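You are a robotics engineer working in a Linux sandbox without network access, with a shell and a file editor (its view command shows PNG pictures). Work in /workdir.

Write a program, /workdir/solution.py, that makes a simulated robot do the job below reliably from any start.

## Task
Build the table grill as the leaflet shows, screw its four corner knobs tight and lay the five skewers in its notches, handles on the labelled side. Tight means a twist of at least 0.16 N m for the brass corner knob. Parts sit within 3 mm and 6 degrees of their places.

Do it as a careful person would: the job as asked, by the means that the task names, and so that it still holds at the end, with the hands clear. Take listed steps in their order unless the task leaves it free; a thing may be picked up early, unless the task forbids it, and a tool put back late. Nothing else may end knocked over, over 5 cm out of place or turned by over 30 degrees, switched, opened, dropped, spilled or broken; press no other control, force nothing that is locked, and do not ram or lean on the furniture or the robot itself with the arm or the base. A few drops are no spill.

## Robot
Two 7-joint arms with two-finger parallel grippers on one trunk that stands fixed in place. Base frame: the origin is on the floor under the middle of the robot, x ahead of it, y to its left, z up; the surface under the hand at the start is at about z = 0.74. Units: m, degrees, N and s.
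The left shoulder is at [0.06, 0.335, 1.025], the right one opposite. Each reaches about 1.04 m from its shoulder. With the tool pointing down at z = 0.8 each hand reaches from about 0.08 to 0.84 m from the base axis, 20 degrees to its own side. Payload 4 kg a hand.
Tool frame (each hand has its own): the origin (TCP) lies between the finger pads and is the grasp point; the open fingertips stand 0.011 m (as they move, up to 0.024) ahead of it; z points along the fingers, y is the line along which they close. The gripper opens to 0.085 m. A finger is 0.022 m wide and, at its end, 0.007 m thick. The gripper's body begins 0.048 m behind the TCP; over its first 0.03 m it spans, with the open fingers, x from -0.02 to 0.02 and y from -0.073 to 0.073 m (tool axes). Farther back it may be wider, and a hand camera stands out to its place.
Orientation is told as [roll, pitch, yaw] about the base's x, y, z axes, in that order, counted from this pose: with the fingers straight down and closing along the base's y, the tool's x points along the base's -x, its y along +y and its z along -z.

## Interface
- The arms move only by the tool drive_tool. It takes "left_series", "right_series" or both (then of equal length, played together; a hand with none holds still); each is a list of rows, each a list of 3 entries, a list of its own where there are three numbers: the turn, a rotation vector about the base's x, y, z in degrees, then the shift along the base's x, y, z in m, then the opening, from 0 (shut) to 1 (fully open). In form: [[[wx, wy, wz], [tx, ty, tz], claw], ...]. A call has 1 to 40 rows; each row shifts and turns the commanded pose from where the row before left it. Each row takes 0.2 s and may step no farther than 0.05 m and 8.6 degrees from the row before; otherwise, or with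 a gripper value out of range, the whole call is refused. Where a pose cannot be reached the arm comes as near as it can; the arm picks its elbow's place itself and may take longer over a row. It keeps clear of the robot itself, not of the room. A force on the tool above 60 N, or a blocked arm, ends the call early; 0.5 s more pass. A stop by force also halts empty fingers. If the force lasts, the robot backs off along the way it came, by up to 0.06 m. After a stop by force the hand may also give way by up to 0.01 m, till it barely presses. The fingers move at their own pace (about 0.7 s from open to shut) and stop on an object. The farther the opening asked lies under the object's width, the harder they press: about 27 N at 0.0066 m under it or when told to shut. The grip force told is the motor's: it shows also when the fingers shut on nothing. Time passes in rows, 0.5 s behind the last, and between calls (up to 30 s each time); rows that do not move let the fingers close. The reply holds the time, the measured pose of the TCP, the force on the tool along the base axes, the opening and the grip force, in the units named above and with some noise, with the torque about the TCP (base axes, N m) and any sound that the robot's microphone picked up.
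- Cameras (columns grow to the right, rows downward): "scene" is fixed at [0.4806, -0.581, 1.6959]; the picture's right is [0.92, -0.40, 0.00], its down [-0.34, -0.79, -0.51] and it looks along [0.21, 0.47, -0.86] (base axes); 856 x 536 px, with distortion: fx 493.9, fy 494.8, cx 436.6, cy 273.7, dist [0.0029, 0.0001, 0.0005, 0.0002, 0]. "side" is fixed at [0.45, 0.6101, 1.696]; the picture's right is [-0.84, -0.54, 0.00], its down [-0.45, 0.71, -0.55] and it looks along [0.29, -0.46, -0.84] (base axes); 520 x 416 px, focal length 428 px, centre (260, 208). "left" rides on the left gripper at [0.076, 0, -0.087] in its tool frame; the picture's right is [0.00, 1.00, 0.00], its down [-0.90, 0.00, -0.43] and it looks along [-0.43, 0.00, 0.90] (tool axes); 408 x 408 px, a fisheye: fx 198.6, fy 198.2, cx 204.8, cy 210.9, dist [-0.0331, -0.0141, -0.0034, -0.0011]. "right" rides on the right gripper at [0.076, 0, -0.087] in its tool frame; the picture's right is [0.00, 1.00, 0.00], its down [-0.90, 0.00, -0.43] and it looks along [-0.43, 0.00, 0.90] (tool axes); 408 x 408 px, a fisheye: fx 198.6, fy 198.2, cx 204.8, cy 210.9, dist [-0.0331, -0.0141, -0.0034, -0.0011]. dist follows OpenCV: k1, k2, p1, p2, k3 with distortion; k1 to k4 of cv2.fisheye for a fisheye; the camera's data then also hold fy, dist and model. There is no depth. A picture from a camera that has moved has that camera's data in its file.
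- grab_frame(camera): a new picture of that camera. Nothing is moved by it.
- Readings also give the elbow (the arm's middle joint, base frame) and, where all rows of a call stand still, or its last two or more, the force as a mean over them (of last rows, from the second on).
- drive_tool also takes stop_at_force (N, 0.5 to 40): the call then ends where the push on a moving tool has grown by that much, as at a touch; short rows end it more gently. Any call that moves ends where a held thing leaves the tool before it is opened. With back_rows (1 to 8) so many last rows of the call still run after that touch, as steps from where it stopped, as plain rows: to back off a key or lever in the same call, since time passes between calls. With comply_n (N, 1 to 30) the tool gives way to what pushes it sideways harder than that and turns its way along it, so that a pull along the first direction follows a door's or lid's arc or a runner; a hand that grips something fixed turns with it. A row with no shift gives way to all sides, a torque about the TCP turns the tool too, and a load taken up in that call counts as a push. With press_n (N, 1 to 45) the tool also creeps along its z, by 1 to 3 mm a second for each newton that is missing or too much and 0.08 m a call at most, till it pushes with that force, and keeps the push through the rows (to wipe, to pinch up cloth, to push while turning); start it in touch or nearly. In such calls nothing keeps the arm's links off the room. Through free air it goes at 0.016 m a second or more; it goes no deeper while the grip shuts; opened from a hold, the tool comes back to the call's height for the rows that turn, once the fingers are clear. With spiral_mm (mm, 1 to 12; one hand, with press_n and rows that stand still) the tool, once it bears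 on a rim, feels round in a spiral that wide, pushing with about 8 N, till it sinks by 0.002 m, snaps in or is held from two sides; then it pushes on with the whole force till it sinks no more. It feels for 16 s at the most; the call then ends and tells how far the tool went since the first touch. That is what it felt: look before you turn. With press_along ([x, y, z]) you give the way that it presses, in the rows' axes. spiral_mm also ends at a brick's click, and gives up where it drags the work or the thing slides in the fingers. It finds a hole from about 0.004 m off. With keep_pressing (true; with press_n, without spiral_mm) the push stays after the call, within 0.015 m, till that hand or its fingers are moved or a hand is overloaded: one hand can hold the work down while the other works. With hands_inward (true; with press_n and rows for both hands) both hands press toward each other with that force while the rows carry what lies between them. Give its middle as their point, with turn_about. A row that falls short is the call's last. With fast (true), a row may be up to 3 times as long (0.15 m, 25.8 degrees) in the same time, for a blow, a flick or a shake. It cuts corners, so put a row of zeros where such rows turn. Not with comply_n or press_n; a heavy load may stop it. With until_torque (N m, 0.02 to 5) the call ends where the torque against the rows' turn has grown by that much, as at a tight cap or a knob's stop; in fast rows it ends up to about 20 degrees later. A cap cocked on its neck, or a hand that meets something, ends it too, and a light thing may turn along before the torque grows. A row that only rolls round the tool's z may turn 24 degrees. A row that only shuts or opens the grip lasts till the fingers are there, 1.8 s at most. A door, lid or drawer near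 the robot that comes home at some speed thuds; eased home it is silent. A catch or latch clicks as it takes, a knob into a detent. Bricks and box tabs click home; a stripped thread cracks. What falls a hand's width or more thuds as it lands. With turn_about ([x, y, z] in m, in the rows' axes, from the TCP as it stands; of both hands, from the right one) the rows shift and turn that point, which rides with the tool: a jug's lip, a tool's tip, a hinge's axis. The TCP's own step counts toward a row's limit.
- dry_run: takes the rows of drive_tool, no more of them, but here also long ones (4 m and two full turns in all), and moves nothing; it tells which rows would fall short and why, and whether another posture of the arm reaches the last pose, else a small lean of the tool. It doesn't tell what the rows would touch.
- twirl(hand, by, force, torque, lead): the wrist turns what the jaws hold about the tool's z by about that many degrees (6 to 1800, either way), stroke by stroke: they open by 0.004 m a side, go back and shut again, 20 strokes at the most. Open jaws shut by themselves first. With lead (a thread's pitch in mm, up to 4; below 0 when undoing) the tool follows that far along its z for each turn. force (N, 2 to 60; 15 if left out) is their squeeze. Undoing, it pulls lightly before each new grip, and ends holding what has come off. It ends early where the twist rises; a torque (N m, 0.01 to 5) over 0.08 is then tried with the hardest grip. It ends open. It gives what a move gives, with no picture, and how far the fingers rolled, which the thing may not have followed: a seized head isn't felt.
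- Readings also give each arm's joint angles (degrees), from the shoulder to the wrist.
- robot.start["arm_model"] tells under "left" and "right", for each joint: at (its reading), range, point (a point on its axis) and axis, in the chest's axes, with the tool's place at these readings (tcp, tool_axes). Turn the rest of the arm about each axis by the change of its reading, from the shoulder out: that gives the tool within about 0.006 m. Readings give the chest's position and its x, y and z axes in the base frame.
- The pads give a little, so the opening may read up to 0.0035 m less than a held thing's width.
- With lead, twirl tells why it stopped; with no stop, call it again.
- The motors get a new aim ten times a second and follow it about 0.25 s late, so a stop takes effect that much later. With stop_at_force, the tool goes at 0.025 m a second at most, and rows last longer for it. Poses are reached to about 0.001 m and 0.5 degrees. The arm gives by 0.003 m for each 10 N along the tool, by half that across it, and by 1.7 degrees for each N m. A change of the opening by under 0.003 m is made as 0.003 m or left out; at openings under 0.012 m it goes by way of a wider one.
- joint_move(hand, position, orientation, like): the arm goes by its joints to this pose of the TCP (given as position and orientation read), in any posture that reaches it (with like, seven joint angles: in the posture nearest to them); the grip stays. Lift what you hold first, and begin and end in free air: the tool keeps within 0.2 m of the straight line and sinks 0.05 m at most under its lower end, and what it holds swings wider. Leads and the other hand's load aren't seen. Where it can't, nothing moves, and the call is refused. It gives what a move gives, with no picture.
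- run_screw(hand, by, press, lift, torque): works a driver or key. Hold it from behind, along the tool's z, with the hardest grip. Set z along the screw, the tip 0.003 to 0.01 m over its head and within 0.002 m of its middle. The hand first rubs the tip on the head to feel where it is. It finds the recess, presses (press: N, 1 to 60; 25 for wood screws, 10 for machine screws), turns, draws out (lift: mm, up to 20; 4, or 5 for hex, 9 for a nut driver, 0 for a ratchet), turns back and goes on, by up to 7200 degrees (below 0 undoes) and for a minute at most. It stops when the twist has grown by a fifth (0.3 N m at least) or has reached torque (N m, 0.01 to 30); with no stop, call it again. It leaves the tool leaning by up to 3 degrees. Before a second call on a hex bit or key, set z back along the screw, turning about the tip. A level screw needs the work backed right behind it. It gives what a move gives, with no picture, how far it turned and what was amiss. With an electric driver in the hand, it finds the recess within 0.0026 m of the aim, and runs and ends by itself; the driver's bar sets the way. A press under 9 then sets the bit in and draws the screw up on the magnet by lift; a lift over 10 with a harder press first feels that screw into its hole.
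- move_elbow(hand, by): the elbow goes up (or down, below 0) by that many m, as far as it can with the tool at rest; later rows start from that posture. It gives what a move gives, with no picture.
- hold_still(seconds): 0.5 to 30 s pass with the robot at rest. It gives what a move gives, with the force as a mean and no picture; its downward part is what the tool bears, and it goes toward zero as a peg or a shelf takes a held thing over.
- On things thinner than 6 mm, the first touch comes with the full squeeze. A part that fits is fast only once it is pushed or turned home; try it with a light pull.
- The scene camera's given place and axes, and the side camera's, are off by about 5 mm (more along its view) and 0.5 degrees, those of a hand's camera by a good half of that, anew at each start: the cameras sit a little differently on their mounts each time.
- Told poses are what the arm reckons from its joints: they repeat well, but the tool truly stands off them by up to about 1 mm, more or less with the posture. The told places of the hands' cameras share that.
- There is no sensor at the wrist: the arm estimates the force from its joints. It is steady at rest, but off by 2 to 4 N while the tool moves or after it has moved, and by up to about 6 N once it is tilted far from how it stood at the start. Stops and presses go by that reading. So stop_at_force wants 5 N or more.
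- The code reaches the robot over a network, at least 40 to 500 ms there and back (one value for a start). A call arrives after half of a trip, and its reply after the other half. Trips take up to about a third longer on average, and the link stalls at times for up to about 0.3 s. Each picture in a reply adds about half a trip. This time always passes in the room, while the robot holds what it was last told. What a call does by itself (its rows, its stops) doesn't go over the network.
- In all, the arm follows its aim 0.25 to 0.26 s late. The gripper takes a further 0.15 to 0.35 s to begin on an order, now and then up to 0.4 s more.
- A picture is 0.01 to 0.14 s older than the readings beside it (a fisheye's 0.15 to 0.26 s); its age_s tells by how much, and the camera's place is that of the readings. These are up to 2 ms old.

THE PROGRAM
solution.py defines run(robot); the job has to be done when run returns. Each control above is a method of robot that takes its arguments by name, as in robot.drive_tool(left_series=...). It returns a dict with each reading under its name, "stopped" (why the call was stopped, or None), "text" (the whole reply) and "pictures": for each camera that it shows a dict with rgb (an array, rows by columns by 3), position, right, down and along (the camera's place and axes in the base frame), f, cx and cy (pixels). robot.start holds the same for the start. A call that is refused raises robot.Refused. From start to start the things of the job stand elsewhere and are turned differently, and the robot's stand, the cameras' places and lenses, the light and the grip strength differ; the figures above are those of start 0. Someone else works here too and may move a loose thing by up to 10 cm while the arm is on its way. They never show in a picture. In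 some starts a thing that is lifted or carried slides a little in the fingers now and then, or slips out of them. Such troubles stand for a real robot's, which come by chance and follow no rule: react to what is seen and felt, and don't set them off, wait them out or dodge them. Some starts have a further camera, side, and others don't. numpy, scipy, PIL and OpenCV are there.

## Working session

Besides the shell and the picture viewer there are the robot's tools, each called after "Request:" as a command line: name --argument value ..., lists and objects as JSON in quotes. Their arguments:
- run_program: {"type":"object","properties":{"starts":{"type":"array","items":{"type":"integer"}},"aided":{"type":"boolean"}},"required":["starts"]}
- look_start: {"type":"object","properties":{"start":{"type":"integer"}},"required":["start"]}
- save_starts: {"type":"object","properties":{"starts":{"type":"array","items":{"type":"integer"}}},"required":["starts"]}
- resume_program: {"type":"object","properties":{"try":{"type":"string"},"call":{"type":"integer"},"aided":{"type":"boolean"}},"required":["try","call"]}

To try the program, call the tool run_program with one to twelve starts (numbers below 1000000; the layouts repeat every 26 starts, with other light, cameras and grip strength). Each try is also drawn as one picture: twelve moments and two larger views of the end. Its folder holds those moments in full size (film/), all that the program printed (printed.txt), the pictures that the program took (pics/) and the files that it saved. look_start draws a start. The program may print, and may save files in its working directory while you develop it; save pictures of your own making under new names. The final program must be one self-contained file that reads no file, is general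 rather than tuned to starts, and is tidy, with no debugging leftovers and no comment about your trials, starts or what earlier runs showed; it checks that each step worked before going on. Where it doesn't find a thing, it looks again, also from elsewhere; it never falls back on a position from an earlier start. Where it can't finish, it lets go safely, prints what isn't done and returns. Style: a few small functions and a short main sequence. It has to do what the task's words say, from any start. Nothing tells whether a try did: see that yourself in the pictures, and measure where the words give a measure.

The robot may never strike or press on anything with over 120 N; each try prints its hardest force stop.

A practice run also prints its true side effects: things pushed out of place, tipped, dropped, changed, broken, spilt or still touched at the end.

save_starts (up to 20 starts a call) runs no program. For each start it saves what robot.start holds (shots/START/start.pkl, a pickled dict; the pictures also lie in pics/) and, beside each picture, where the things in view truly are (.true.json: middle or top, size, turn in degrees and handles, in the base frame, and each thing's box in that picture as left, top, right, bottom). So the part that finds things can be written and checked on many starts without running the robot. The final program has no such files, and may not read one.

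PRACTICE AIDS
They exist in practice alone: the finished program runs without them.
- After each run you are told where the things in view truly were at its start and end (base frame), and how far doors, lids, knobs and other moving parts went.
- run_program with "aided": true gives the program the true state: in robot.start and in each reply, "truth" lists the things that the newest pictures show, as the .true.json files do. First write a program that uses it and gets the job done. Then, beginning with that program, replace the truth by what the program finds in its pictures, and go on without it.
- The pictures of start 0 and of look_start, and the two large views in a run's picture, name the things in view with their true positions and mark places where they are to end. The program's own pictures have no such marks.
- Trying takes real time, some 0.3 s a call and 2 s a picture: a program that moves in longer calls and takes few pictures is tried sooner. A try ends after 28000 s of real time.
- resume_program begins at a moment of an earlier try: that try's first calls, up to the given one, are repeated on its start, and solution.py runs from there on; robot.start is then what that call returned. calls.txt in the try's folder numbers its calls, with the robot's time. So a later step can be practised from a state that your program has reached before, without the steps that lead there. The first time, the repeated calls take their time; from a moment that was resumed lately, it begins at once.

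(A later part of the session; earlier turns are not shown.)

View /workdir/tmp/o.png

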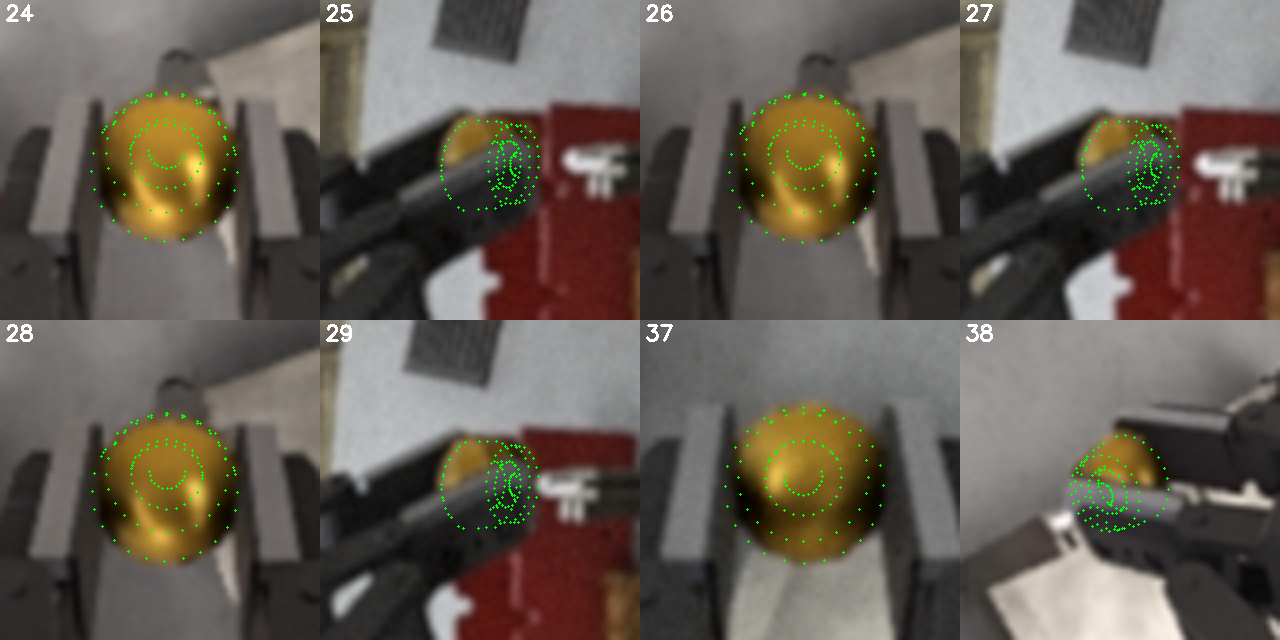

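```bash
cd /workdir && wc -l src/*.py && cat build.sh && cat src/a_geometry.py src/b_parts.py
```

```text
   210 src/a_geometry.py
   416 src/b_parts.py
   367 src/c_vision.py
   226 src/d_arms.py
   245 src/e_shop.py
   149 src/f_plan.py
   408 src/g_skills.py
  2021 total
#!/bin/bash
# ./build.sh dev [experiment.py]  |  ./build.sh final
cd /workdir
if [ "$1" = final ]; then cat src/[a-z]_*.py | grep -v '#dev$' > solution.py
else cat src/[a-z]_*.py dev/notes.py $2 > solution.py; fi
python3 -c "import ast;ast.parse(open('solution.py').read())"; python3 -m pyflakes solution.py 2>/dev/null | head
"""Builds the table grill: grates, long walls, end walls, corner knobs, skewers.

The hand cameras find every part by fitting its model to their pictures. A planner picks the hand and the grasp,
with a regrasp on the table where one grasp won't do. Every step is checked and redone if need be.
Lengths are in metres and angles in degrees, except in the part drawings, which are in millimetres.
"""
import collections
import contextlib
import functools
import itertools

import cv2
import numpy as np
from scipy.ndimage import map_coordinates
from scipy.spatial.transform import Rotation

cv2.setNumThreads(1)
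X, Y, Z = np.eye(3)
MM = 0.001
TABLE = 0.74
PLUS_MINUS = (1, -1)


class Trouble(Exception):
    """A step did not work out; the job goes on from a fresh look."""


class Stuck(Trouble):
    """An arm did not get where it was sent."""


class NoWay(Trouble):
    """An arm has no clear way to a pose."""


class Gone(Trouble):
    """A thing is not where it was last seen."""

    def __str__(self):
        return f"the {self.args[0].kind.name} is not where it was"


class Slip(Gone):
    """A part is no longer in the hand."""

    def __str__(self):
        return f"the {self.args[0].kind.name} has slipped from the hand"


class OutOfReach(Gone):
    """A part can't be moved from where it seems to be."""

    def __str__(self):
        return f"there is no way to move the {self.args[0].kind.name}"


# ---------------------------------------------------------------- geometry

def vec(*values):
    return np.array(values, float)


def norm(v):
    return np.sqrt(dot(v, v))


def dot(a, b):
    return np.einsum("...i,...i", a, b)


def unit(v):
    return v / (norm(v)[..., None] + 1e-12)


def sin(degrees):
    return np.sin(np.radians(degrees))


def cos(degrees):
    return np.cos(np.radians(degrees))


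def angle(a, b):
    return np.degrees(np.arctan2(norm(np.cross(a, b)), dot(a, b)))


def turn(axis, degrees=1.0):
    spin = np.asarray(axis, float) * np.radians(degrees)[..., None]
    return Rotation.from_rotvec(spin.reshape(-1, 3)).as_matrix().reshape(spin.shape + (3,))


def rotvec(R):
    return Rotation.from_matrix(R).as_rotvec(degrees=True)


def grid(*axes):
    return np.array(list(itertools.product(*axes)), float)


class Pose:
    """A rigid frame with origin p and rotation R, or an array of such frames."""

    def __init__(self, p=(0, 0, 0), R=np.eye(3)):
        p, R = np.asarray(p, float), np.asarray(R, float)
        shape = np.broadcast_shapes(p.shape[:-1], R.shape[:-2])
        self.p, self.R = np.broadcast_to(p, shape + (3,)), np.broadcast_to(R, shape + (3, 3))
        self.x, self.y, self.z = np.moveaxis(self.R, -1, 0)

    @staticmethod
    def join(poses):
        return Pose(np.vstack([a.p.reshape(-1, 3) for a in poses]), np.vstack([a.R.reshape(-1, 3, 3) for a in poses]))

    def __len__(self):
        return len(self.p)

    def __getitem__(self, index):
        return Pose(self.p[index], self.R[index])

    def __matmul__(self, other):
        if isinstance(other, Pose):
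            return Pose(self.p + (self.R @ other.p[..., None])[..., 0], self.R @ other.R)
        other = np.asarray(other)
        return other @ np.swapaxes(self.R, -1, -2) + (self.p if other.ndim == 1 else self.p[..., None, :])

    def __iter__(self):
        return (self[i] for i in range(len(self)))

    def __add__(self, shift):
        return Pose(self.p + shift, self.R)

    def inv(self):
        back = np.linalg.inv(self.R)
        return Pose(-(back @ self.p[..., None])[..., 0], back)

    def back(self, distance):
        return self + self.z * -np.asarray(distance)[..., None]

    def nudged(self, twist):
        """Shifted and turned along its own axes by a vector of three millimetres and three degrees."""
        return self @ Pose(twist[..., :3] * MM, turn(twist[..., 3:]))

    def twist_to(self, other):
        step = self.inv() @ other
        return np.concatenate([step.p / MM, rotvec(step.R)], axis=-1)


def twists_about(frame):
    """The unit twists along a frame's axes, as twists along the axes in which the frame is given."""
    return Pose().twist_to(frame.nudged(0.01 * np.eye(6)) @ frame.inv()) * 100


def spun(axis, degrees, about=(0, 0, 0)):
    return Pose(about) @ Pose(R=turn(axis, degrees)) @ Pose(-np.asarray(about))


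class Solids:
    """Boxes, given by their frames and half sizes, and rounded off by a radius; a ball is a box of no size."""

    def __init__(self, frames, half, radius=0.0):
        self.frames, self.half, self.radius = frames, half, np.broadcast_to(radius, len(half))

    @staticmethod
    def drawn(ranges):
        """From rows of x, y and z ranges in millimetres."""
        ranges = np.array(ranges, float) * MM
        return Solids(Pose(ranges.mean(2)), np.ptp(ranges, axis=2) / 2)

    @staticmethod
    def of_balls(balls):
        return Solids(Pose(balls[:, :3]), 0 * balls[:, :3], balls[:, 3])

    @staticmethod
    def join(groups):
        return Solids(Pose.join([g.frames for g in groups]), np.vstack([g.half for g in groups]),
                      np.concatenate([g.radius for g in groups]))

    def __getitem__(self, index):
        return Solids(self.frames[index], self.half[index], self.radius[index])

    def at(self, pose):
        return Solids(pose @ self.frames, self.half, self.radius)

    def local(self, points):
        return (np.reshape(points, (1, -1, 3)) - self.frames.p[:, None]) @ self.frames.R

    def distances(self, points):
        excess = np.abs(self.local(points)) - self.half[:, None]
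        return norm(np.maximum(excess, 0)) + np.minimum(excess.max(-1), 0) - self.radius[:, None]

    def gaps(self, pose, balls):
        """The gap between each box nearby and a set of balls at a pose."""
        centres = pose @ balls[:, :3]
        near = self[self.distances(centres.mean(0))[:, 0] < norm(centres - centres.mean(0)).max() + 0.08]
        return (near.distances(centres) - balls[:, 3]).min(1)

    def clearance(self, poses, balls):
        return np.array([self.gaps(pose, balls).min(initial=0.05) for pose in poses])

    def bar(self, poses, balls, margin):
        """Whether balls that move through these poses get nearer to a box than a margin, and than they began."""
        gaps = np.array([(self.distances(pose @ balls[:, :3]) - balls[:, 3]).min(1) for pose in poses])
        return (gaps < np.minimum(gaps[0], margin) - 0.0005).any()

    def hide(self, points, eye):
        """Which points are out of sight from the eye."""
        start = self.local(points)
        way = self.local(eye) - start + 1e-12
        reach = (self.half + 0.8 * self.radius[:, None] - 1e-5)[:, None] / np.abs(way)
        enter, leave = (-start / way - reach).max(-1), (-start / way + reach).min(-1)
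        return ((leave > np.maximum(enter, 0)) & (enter < 1)).any(0)


# ---------------------------------------------------------------- the hand

MOUNT = Pose((0.0763, 0, -0.0866), np.array([[0, 1, 0], [-0.9028, 0, -0.43], [-0.43, 0, 0.9028]]).T)
OPEN = 0.085
RELEASE = 0.012
IN_PADS = vec(1, 0, 1, 0, 1, 0)     # the twists that keep a thing flat on the pads


def tip_reach(gap):
    """How far the fingertips stand ahead of the TCP at this opening."""
    return np.sqrt(0.0575 ** 2 - (gap / 2 - 0.0055) ** 2) - 0.033


@functools.lru_cache(None)
def hand_balls(gap):
    """Rows of x, y, z and radius in the tool frame that fill the fingers, the wrist and the camera."""
    g, tip = gap / 2, tip_reach(gap)
    bend = np.arctan2(tip + 0.033, g - 0.0055) - 0.992
    knee = vec(0.0306 + 0.0317 * np.cos(bend), -0.0835 + 0.0317 * np.sin(bend))
    heel, joint, root = vec(g + 0.0257, tip - 0.051), vec(g + 0.0077, tip - 0.0445), vec(0.0132, -0.0775)
    finger = [(x, g + 0.004, tip - z, 0.004) for x in (-0.0075, 0, 0.0075) for z in (0.004, 0.010, 0.017)]
    finger += [(x, g + 0.007, tip - 0.028, 0.007) for x in (-0.005, 0.005)]
    finger += [(x, *(heel + t * (knee - heel)), 0.009) for x in (-0.006, 0.006) for t in (0, 0.33, 0.67, 1)]
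    finger += [(x, *(joint + t * (root - joint)), 0.008) for x in (-0.012, 0, 0.012) for t in (0, 0.25, 0.5, 0.75)]
    finger += [(0, 0.035, -0.088, 0.018)]
    wrist = [(0, 0, -0.103, 0.038), (0, 0, -0.125, 0.04)] + [(0, 0, -z, 0.048) for z in np.arange(0.16, 0.33, 0.03)]
    camera = [(0.05, 0, -0.115, 0.016), (0.08, 0, -0.097, 0.022), (-0.045, 0, -0.11, 0.02)]
    camera += [(0.06, y, -0.16, 0.028) for y in (-0.025, 0, 0.025)]
    return np.array(finger + [(x, -y, z, r) for x, y, z, r in finger] + wrist + camera)


def finger_balls(gap):
    """The part of the hand that its own camera sees."""
    balls = hand_balls(round(gap, 3))
    return balls[(balls[:, 0] < 0.04) & (balls[:, 2] > -0.11)]


def tool_frame(p, z, y):
    return Pose(p, np.stack([np.cross(y, z), y, z], -1))


# The tool's pose on a part before and after the fingers shut; only with a firm grasp is a part put into the grill.
Grasp = collections.namedtuple("Grasp", "pick hold width opening cost firm")


def pinches(x, depth, width, leans, cost=0.0, frame=Pose(), play=0.018, firm=True):
    """Grasps from above that close along a frame's y, with the fingertips' lower corner at a height in millimetres."""
    grasps = []
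    for lean, side, flip in grid(leans, PLUS_MINUS, PLUS_MINUS)[2 * (leans[0] == 0):]:
        z = vec(side * sin(lean), 0, -cos(lean))
        tip = vec(x + 6 * z[0], 0, depth + 11 * sin(lean)) * MM
        hold = frame @ tool_frame(tip - z * tip_reach(width), z, flip * Y)
        grasps.append(Grasp(hold, hold, width, width + play, cost + (lean / 35) ** 2, firm))
    return grasps


def slanted_pinches(grasps, slants, depth=0.014):
    """The same for a plate's top edge with the fingers at a slant to the plate, which swings into line in them."""
    slanted = []
    for grasp, slant in itertools.product(grasps, slants):
        swing, room = spun(X, slant, 0.07 * Z), depth * np.tan(np.radians(slant))
        pick = swing @ grasp.hold + swing.y * -room / 2
        slanted.append(grasp._replace(pick=pick, opening=round(abs(room) + 0.016, 3), cost=grasp.cost + (slant / 50) ** 2))
    return slanted


# ---------------------------------------------------------------- the parts

# Red minus green, green minus blue and brightness, with the table as white: the mean and the spread of each.
COLOURS = {
    "table": ((0.00, -0.01, 0.95), (0.025, 0.025, 0.17)),
    "steel": ((0.05, 0.07, 0.80), (0.025, 0.025, 0.30)),
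    "iron": ((0.02, -0.01, 0.48), (0.030, 0.030, 0.17)),
    "red": ((0.58, 0.03, 0.50), (0.110, 0.045, 0.30)),
    "wood": ((0.22, 0.20, 0.80), (0.050, 0.050, 0.25)),
    "handle": ((0.18, 0.06, 0.50), (0.050, 0.040, 0.14)),
    "brass": ((0.16, 0.42, 0.90), (0.090, 0.085, 0.40)),
}
LAYER = {name: i for i, name in enumerate([*COLOURS, "brown", "not red", "dark", "along", "askew", "open"])}


def span(half, middle=0.0):
    return middle - half, middle + half


def box_patches(ranges, colour, step):
    """Rows of place, normal times area and colour layer that cover the faces of a box."""
    ranges, rows = np.array(ranges, float), []
    sizes = np.ptp(ranges, axis=1)
    ticks = [np.linspace(lo + 1, hi - 1, int(np.ceil((hi - lo) / step))) for lo, hi in ranges]
    for axis, side in itertools.product(range(3), (0, 1)):
        points = grid(*[ranges[i, side:side + 1] if i == axis else ticks[i] for i in range(3)])
        area = sizes.prod() / sizes[axis] / len(points) * (2 * side - 1) * np.eye(3)[axis]
        rows += [(*point, *area, LAYER[colour]) for point in points]
    return rows


def turned_patches(profile, colour, frame=Pose(), count=12, weight=1.0):
    """The same for a profile of (radius, height) corners that is turned about a frame's z."""
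    rows = []
    for (r0, z0), (r1, z1) in zip(profile, profile[1:]):
        rings = int(np.ceil(np.hypot(r1 - r0, z1 - z0) / 5))
        for i in range(rings):
            r, z = vec(r0, z0) + (i + 0.5) / rings * vec(r1 - r0, z1 - z0)
            area = vec(z1 - z0, 0, r0 - r1) * 2 * np.pi * r / rings / count * weight
            for R in turn(Z, (np.arange(count) + 0.4 * len(rows) / count) * 360 / count):
                rows.append((*(frame @ (R @ vec(r, 0, z))), *(frame.R @ R @ area), LAYER[colour]))
    return rows


def strokes(start, end, step):
    """Rows of place and direction times length along a line that shows in pictures."""
    start, end = vec(*start), vec(*end)
    count = int(np.ceil(norm(end - start) / step))
    return [(*(start + (i + 0.5) / count * (end - start)), *(end - start) / count) for i in range(count)]


def sharp_edges(solids, step):
    """Points on the outer edges of touching boxes, each with the normals of its two faces."""
    rows = []
    for middle, half in zip(solids.frames.p, solids.half):
        for axis, s, t in itertools.product(np.eye(3), PLUS_MINUS, PLUS_MINUS):
            a, b = s * np.roll(axis, 1), t * np.roll(axis, 2)
            for along in np.linspace(-1, 1, int(2 * half @ axis / step) + 2)[1:-1]:
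                rows.append((middle + half * (along * axis + a + b), a, b))
    points, a, b = np.moveaxis(np.array(rows), 1, 0)
    filled = sum(solids.distances(points + 1e-4 * (s * a + t * b)).min(0) < 0 for s, t in grid(PLUS_MINUS, PLUS_MINUS))
    return np.array(rows)[filled % 2 == 1]


def turned_edges(profile, frame=Pose(), count=16):
    """The same for a turned profile, taken as a body of flat facets."""
    corners, facet = np.array([(r, 0, z) for r, z in profile]) * MM, turn(Z, 180 / count)
    normals, rows = unit(np.cross(Y, np.diff(corners, axis=0))), []
    for start, end, normal in zip(corners, corners[1:], normals):
        rows += [(p, facet @ normal, normal @ facet) for p in np.linspace(start, end, int(norm(end - start) / 0.003) + 2)[1:-1]]
    rows += zip(corners[1:], normals, normals[1:])
    rows = np.vstack([np.array(rows) @ (frame.R @ R).T for R in turn(Z, np.arange(count) * 360 / count)])
    return rows + (frame.p, 0 * X, 0 * X)


def disc(radius, heights):
    """Boxes that nearly fill a disc."""
    return [(span(radius * cos(a)), span(radius * sin(a)), heights) for a in (20, 45, 70)]


def pan_drawing():
    boxes = [(span(61.25), span(120), (19.5, 21)), (span(61.25), span(2), (19.5, 40))]
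    for s in PLUS_MINUS:
        boxes += [(span(3.25, 64.5 * s), span(133), (19.5, 40)), (span(67.75), span(6.5, 126.5 * s), (19.5, 40)),
                  (span(3.5, 57.8 * s), span(120), (19.5, 33.5))]
    for sx, sy in grid(PLUS_MINUS, PLUS_MINUS):
< truncated lines 380-383 >
...      boxes.append((span(3.2, 57.4 * sx), span(1.45, 130 * sy + lip), (40, 110.5)))
    return boxes


class Kind:
    """What is known of one sort of part. Its origin is the middle of its underside, z is up."""
    name = ""
    boxes = ()
    edge_boxes = ()          # its finer shape
    edges = None             # what gives the precise pose, if not the edges of those boxes
    channel = vec(1, 1, 1) / 3
    outline_only = False
    patches = ()
    marks = ()               # patches that tell the twins apart
    lines = ()
    line_width = 0.0         # what a millimetre of line is worth in square millimetres of colour
    colour = ""              # the colour to look for, and where it lies on the part
    spot = (0, 0, 0)
    spot_size = 20
    mimics = ()              # other colours that the cover may show
    cover = None             # balls that cover it in a picture
    homes = ()               # where it is kept, in the bench's frame
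    loose = True
    heights = (0,)
    tilts = Pose(R=[np.eye(3)])     # how it may lean as it lies
    yaws = range(0, 360, 15)
    spread = (8, 8, 8, 8, 8, 8)
    twins = Pose(R=[np.eye(3)])     # poses that have the same outline
    near_misses = ()         # poses that share many of its edges
    same = Pose(R=[np.eye(3)])      # poses that are just as good
    grasps = ()
    seats = ()               # its places in the grill, in the pan's frame
    hover = 0.03             # how far above its place it is lined up
    rests = Pose(R=[np.eye(3)])     # how it may be put down on the table
    slide = (2, 0.5, 4, 0.5, 3, 0.5)   # how far off it may sit in the fingers: across, between them, down, and about these
    tolerance = (2.5, 2.5, 2.2, 3, 3, 3)   # how far off its seat it may seem, in its own axes
    watch = None             # the tool's axis along which the other hand's camera watches it being lined up
    hull = None              # balls that fill it

    def __init__(self):
        self.solids = Solids.drawn(self.boxes)
        if self.edge_boxes:
            self.edge_solids = Solids.drawn(self.edge_boxes)
            self.edges = sharp_edges(self.edge_solids, 0.004) if self.edges is None else self.edges
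        self.patches, self.marks, lines = np.array(self.patches), np.array(self.marks), np.reshape(self.lines, (-1, 6))
        self.line_points, self.line_steps, self.spot = lines[:, :3] * MM, lines[:, 3:], vec(*self.spot) * MM
        areas = norm(self.patches[:, 3:6])
        self.mean_size = areas.sum() / 4 + 0.6 * self.line_width * norm(self.line_steps).sum()
        self.cover = MM * (np.c_[self.patches[:, :3], 0.7 * np.sqrt(areas) + 1] if self.cover is None else self.cover)
        self.corners = np.vstack([c + h * grid(*[PLUS_MINUS] * 3) for c, h in zip(self.solids.frames.p, self.solids.half)])
        self.spread, self.slide = vec(*self.spread), vec(*self.slide)
        if self.loose:
            skin = MM * np.array([(*row[:3], 2) for box in self.boxes for row in box_patches(box, "red", 16)])
            self.landmarks = skin[::1 + len(skin) // 16, :3] + MM * Z
            self.hull = skin if self.hull is None else MM * self.hull
        body = hand_balls(0.02)[hand_balls(0.02)[:, 2] < -0.05]
        self.grasps = [g for g in self.grasps if self.solids.gaps(g.hold, body).min(initial=1) > 0.003]
        if self.grasps:
            self.picks, self.holds = (Pose.join([g[i] for g in self.grasps]) for i in (0, 1))
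            self.firm = np.array([g.firm for g in self.grasps])

    def like(self, pose, model):
        """Of the poses that are as good as one, that which is turned most like a model."""
        poses = pose @ self.same
        return poses[norm(model.twist_to(poses)[:, 3:]).argmin()]

    def lookalikes(self, pose):
        """Other poses that may be the true one, each with how much better it has to fit to be believed."""
        return [(pose @ miss, 0.04) for miss in self.near_misses]

    def rest(self, random):
        """A pose in which it can be put down, drawn by lot, in the bench's frame."""
        place = vec(random.uniform(-0.22, 0.15), random.uniform(-0.55, 0.55) * random.choice((0.5, 1)), 0)
        pose = Pose(place, turn(Z, random.uniform(0, 360))) @ self.rests[random.integers(len(self.rests))]
        overhang = (pose @ self.corners).clip((-0.215, -0.59, -1), (1, 0.59, 1)) - pose @ self.corners
        return pose + (overhang.max(0) + overhang.min(0))


class Pan(Kind):
    name = "pan"
    edge_boxes = pan_drawing()
    boxes = edge_boxes + [(span(3, 65 * s), span(3, 130 * t), (110, 122)) for s, t in grid(PLUS_MINUS, PLUS_MINUS)]
    patches = box_patches((span(68), span(133), (20, 38)), "steel", 20)
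    lines = [row for x in (-67.7, -61.2, 61.2, 67.7) for row in strokes((x, -120, 40), (x, 120, 40), 20)] + [
        row for y in (-133, -120, 0, 120, 133) for row in strokes((-55, y, 40), (55, y, 40), 20)]
    line_width = 15
    colour, spot, spot_size, heights = "steel", (0, 0, 30), 110, (30,)
    mimics, cover = ("handle", "iron"), grid((-65, 65), (-130, 130), range(5, 115, 8), [8])
    yaws = range(-90, 90, 10)
    spread = (12, 12, 0, 0, 0, 5)


class Grate(Kind):
    name = "grate"
    fin = (span(19.5), span(6), (6, 28))
    boxes = [fin, (span(60), span(57.5), (0, 6))]
    edge_boxes = [fin] + [(span(4.25, 55.75 * s), span(57.5), (0, 6)) for s in PLUS_MINUS] + [
        (span(52), span(3.8, 13.42 * i), (0, 6)) for i in range(-4, 5)]
    patches = box_patches(boxes[1], "iron", 12)
    lines = [row for y in np.arange(-57.5, 58, 11.5) for row in strokes((-50, y, 6), (50, y, 6), 20)] + [
        row for x in (-60, 60) for row in strokes((x, -57, 6), (x, 57, 6), 12)]
    line_width = 12
    colour, spot, spot_size, heights = "iron", (0, 0, 6), 90, (6, 40)
    yaws = range(0, 180, 10)
    spread = (8, 8, 5, 5, 5, 5)
    same, near_misses = spun(Z, (0, 180)), Pose([-0.0134 * Y, 0.0134 * Y, -0.008 * X, 0.008 * X])
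    grasps = pinches(0, 9, 0.012, range(0, 51, 10)) + pinches(0, 9, 0.039, range(0, 41, 10), 1, spun(Z, 90))
    seats = [Pose((0, y, 0.0335)) for y in (-0.061, 0.061)]


def outline(half):
    corners = [(-half, 0, 0), (half, 0, 0), (half, 0, 70), (-half, 0, 70)]
    return [row for i in range(4) for row in strokes(corners[i - 1], corners[i], 10)]


class Wall(Kind):
    line_width = 10
    channel = vec(1, -1, 0)
    outline_only = True
    colour, spot, spot_size, heights = "red", (0, 0, 35), 40, (5, 20, 40, 75)
    twins = spun((X, X, Y, Z), (0, 180, 180, 180), (0, 0, 0.035))
    near_misses = Pose.join([spun(X, (-30, -15, 15, 30), height * Z) for height in (0, 0.07)])
    spread = (10, 10, 10, 12, 6, 6)
    tolerance = (10, 2.5, 2.2, 3, 2, 2)
    hover, watch, slide = 0.097, Y, (3, 0.3, 5, 0.4, 4, 0.4)
    flat_pinches = [g for x, side in grid((0, -20, 20), PLUS_MINUS) for g in pinches(
        x, -1.8, 0.07, (0, 8), 2 + abs(x) / 20, spun(X, 90 * side) + 0.035 * Z, 0.01, False)]

    def rest(self, random):
        """It has to lie with its top edge over the table's edge to be taken up again, if it has no handle to lie on."""
        if self is END_WALL and random.random() < 0.97:
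            return super().rest(random)
        side = random.integers(-1, 2)
        edge = vec(random.uniform(-0.15, 0.1), 0.61 * side, 0) if side else vec(-0.235, random.uniform(-0.5, 0.5), 0)
        return Pose(edge, turn(Z, 180 - 90 * side)) @ Pose((-0.048, 0, 0.001), turn(Z, -90) @ turn(X, -90))


class LongWall(Wall):
    name = "long wall"
    boxes = [(span(124.5), span(1), (0, 70))]
    edge_boxes = [(span(124.5), span(1), (0, 62))] + [(span(17.5, x), span(1), (62, 70)) for x in (-66, -22, 22, 66)] + [
        (span(16, 108.5 * s), span(1), (62, 70)) for s in PLUS_MINUS]
    marks = [(x + shift, 1.1 * s, 66, 0, s, 0, LAYER[colour]) for x, s in grid(range(-88, 89, 44), PLUS_MINUS)
             for shift, colour in ((-11, "red"), (-1, "not red"), (1, "not red"), (11, "red"))]
    patches = box_patches(boxes[0], "red", 14)
    lines = outline(124.5)
    homes = [Pose((-0.035, y, 0.003)) for y in (0.21, 0.262)]
    tilts, yaws = spun(X, range(-90, 91, 30)), range(0, 180, 10)
    same = spun(Z, (0, 180))
    grasps = [g for x, depth in grid((0, -22, 22), (38, 46)) for g in pinches(x, depth, 0.002, range(0, 56, 11), abs(x) / 30 + depth / 8 - 4.75)]
    grasps += slanted_pinches(pinches(0, 56, 0.002, range(0, 46, 15), 1), (-60, -40, -20, 20, 40, 60)) + Wall.flat_pinches
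    seats = [Pose((x, 0, 0.04), turn(Z, 90)) for x in (0.065, -0.065)]


class EndWall(Wall):
    """Its handle is on the side of -y."""
    name = "end wall"
    edge_boxes = [(span(59.5), span(1), (0, 70))]
    boxes = edge_boxes + [(span(34), span(6.5, -22), span(6.5, 48)), (span(34), (-22, -1), span(2, 48))]
    patches = box_patches(boxes[0], "red", 10)
    marks = turned_patches([(6, -29), (6, 29)], "brown", Pose((0, -22, 48), turn(Y, 90)), 8)
    lines = outline(59.5)
    homes = [Pose((-0.15, y, 0.003), turn(Z, -90)) for y in (-0.08, 0.08)]
    tilts, yaws = spun(X, range(-90, 91, 22)), range(0, 180, 10)
    grasps = [g for x in (0, -18, 18) for g in pinches(x, 55, 0.002, range(0, 46, 15), abs(x) / 20)]
    grasps = slanted_pinches(grasps, (-60, -45, -30, -15, 0, 20, 40, 60)) + Wall.flat_pinches
    seats = [Pose((0, -0.13, 0.04)), Pose((0, 0.13, 0.04), turn(Z, 180))]
    rests = spun(X, (59, 69)) @ Pose((0, 0.022, -0.048)) + 0.0065 * Z


PITCH, THREAD = 0.001, 0.006    # how far a knob sinks in one turn, and in all
TIGHT = 0.2          # N m, with a margin over what the task asks
KNOB_PLAY = 0.034    # the opening at which the fingers roll round a knob


class Knob(Kind):
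    name = "knob"
    boxes = [(span(12), span(12), (0, 23.5))]
    edge_boxes = disc(10.7, (0.2, 2.8)) + disc(6, (2.8, 8.7)) + disc(11.6, (8.7, 17.3)) + disc(8.5, (17.3, 19.8))
    head = [(12, 8.5), (12, 17.3), (9.5, 20), (6, 22.2), (0, 23.5)]
    edges = turned_edges([(3.3, 2), (3.3, 0), (11, 0), (11, 3), (6.5, 3), (6.5, 8.5)] + head, count=24)
    hull = np.array([(0, 0, 11.75, 14)])
    channel = vec(0, 1, -1)
    patches = turned_patches([(4, 0), (11, 0)] + head, "brass", count=14)
    colour, spot, spot_size, heights = "brass", (0, 0, 11.75), 16, (12, 32, 55, 85, 122)
    yaws = (0,)
    spread = (4, 4, 4, 0, 0, 0)
    same = spun(Z, range(0, 360, 20))
    grasps = [g for depth in (2, 5) for g in pinches(0, depth, 0.024, (0, 5, 10, 16, 24, 32, 40), 0.8 * (depth - 2), play=0.014)]
    grasps += [g for skew, step in ((0, 15), (30, 30), (-30, 30), (60, 60), (-60, 60), (90, 360), (-90, 360)) for lean in range(0, 181, step)
               for g in pinches(0, 7.75, 0.024, [0], 3 + 4 * abs(sin(2 * skew)), spun(Y, lean, 0.01175 * Z) @ spun(X, skew, 0.01175 * Z),
                                0.016 + 0.006 * (skew % 90 > 0), False)]
    rests = Pose.join([Pose(), Pose(), spun(Y, 90, 0.01175 * Z)])
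    seats = [Pose((0.065 * sx, 0.13 * sy, 0.1165)) for sx, sy in grid(PLUS_MINUS, PLUS_MINUS)]
    hover, watch, slide, tolerance = 0.025, X, (0, 0, 4, 0, 0, 0), (3, 3, 3, 20, 20, 360)

    def lookalikes(self, pose):
        """It may stand or lean, and unless it is on a stud it may lie on its head or its side, where its edges show less well."""
        ways = ((0, 360, 0), (45, 45, 0.15), (180, 360, -0.06), (90, 15, -0.08))[:2 if pose.p[2] > TABLE + 0.1 else 4]
        return [(Pose(pose @ self.spot, turn(Z, yaw) @ turn(Y, tilt)) @ Pose(-self.spot), handicap)
                for tilt, step, handicap in ways for yaw in range(0, 360, step)]


class Skewer(Kind):
    """Its origin is on its axis, and x points to its tip."""
    name = "skewer"
    boxes = [((-121.5, -64), span(7.3), span(7.3)), ((-64, 121.5), span(2.5), span(2.5))]
    axis, handle = spun(Y, 90), [(0, -121.5), (4.5, -121.5), (7.3, -116), (7.3, -77), (5, -68.5)]
    edge_boxes = [((-64.5, 110), span(2.5), span(2.5)), ((-116, -72), span(4.8), span(4.8))]
    edges = np.vstack([sharp_edges(Solids.drawn(edge_boxes[:1]), 0.005), turned_edges(handle + [(4.5, -68), (4.5, -64.5), (2.5, -64.5)], axis)])
    patches = turned_patches(handle, "handle", axis, 10) + turned_patches([(4.5, -68), (4.5, -64.5)], "brass", axis, 10)
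    lines = [row for y in (-2.7, 2.7) for row in strokes((-60, y, 0), (110, y, 0), 8)]
    line_width = 3
    homes = [Pose((-0.005, -0.212 - 0.044 * i, 0.02)) for i in range(5)]
    colour, spot, spot_size, heights = "handle", (-95, 0, 0), 14, (7, 20, 50, 100)
    tilts, yaws = spun(Y, (0, 15, 30, -15)), range(0, 360, 3)
    spread = (5, 3, 3, 0, 1.5, 1.5)
    same = spun(X, (0, 180))
    grasps = [g for x, depth in grid((0, -20, 20, 50), (-13, -3)) for g in pinches(
        x, depth, 0.005, range(0, 37, 12), abs(x) / 15 + 2 * (depth > -5), play=0.014)]
    grasps += [g._replace(pick=spun(X, tilt) @ g.hold) for x, tilt in grid((0, -20, 20), (-14, -7, 7, 14))
               for g in pinches(x, -2.5, 0.005, range(0, 46, 9), 3 + abs(x) / 15 + abs(tilt) / 7, play=0.008)]
    grasps += [g for x in (-90, -104) for g in pinches(x, -4.5, 0.0148, range(0, 37, 12), 5, play=0.014, firm=False)]
    grasps += [g for x, tilt in grid((-84, -100), (-14, -7, 7, 14))
               for g in pinches(x, -3.2, 0.0148, range(0, 46, 9), 6 + abs(tilt) / 7, spun(X, tilt), 0.0065, False)]
    seats = [Pose((-0.0207, 0.044 * i, 0.102)) for i in (2, 1, 0, -1, -2)]
    rests = spun(Y, [1.7]) + 0.0047 * Z
    hover, watch, slide, tolerance = 0.05, Y, (1.5, 0.3, 4, 0, 3, 0.5), (2.2, 3, 4, 360, 3, 2)


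class Bench(Kind):
    """The table with the stands, the racks and the skewer board that are fixed to it."""
    name = "bench"
    wood = [(span(12, -150), span(40, 80 * s), (0, 19)) for s in PLUS_MINUS]
    wood += [(span(60, -35), span(12, y), (0, 19)) for y in (210, 262)] + [((-115, 105), (-405, -195), (0, 3))]
    wood += [(span(6, x), (-405, -195), (0, 18)) for x in (-50, 70)]
    boxes = [((-235, 465), span(610), (-50, 0))] + wood
    patches = [row for box in wood[:5] for row in box_patches(box, "wood", 14) if row[5] > 0]
    loose, colour, spread = False, "wood", (10, 10, 0, 0, 0, 1)


class Leaflet(Kind):
    """Its y runs up its face from the middle of its lower edge."""
    name = "leaflet"
    boxes = [(span(210), (0, 320), (-300, 0))]
    patches = [(x + u, y + v, 0, 0, 0, 500, LAYER["dark"]) for x, y in ((51, 62), (153, 68), (-153, 195), (51, 210))
               for u, v in grid((-25, 0, 25), (-9, 9))]
    lines = [row for y in (0, 143) for row in strokes((-210, y, 0), (210, y, 0), 15)] + [
        row for x in (-210, -102, 0, 102, 210) for row in strokes((x, 0, 0), (x, 143, 0), 15)]
    line_width = 15
    loose, colour = False, "dark"
    mimics, cover = ("handle", "iron", "red", "brass"), grid(range(-190, 191, 20), range(40, 280, 20), [0], [16])
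    upright = Pose(R=turn(Z, -90) @ turn(X, 60))
    spread = (10, 0, 8, 0, 3, 0)


PAN, GRATE, LONG_WALL, END_WALL, KNOB, SKEWER = Pan(), Grate(), LongWall(), EndWall(), Knob(), Skewer()
BENCH, LEAFLET = Bench(), Leaflet()
PARTS = (GRATE, LONG_WALL, END_WALL, KNOB, SKEWER)
```

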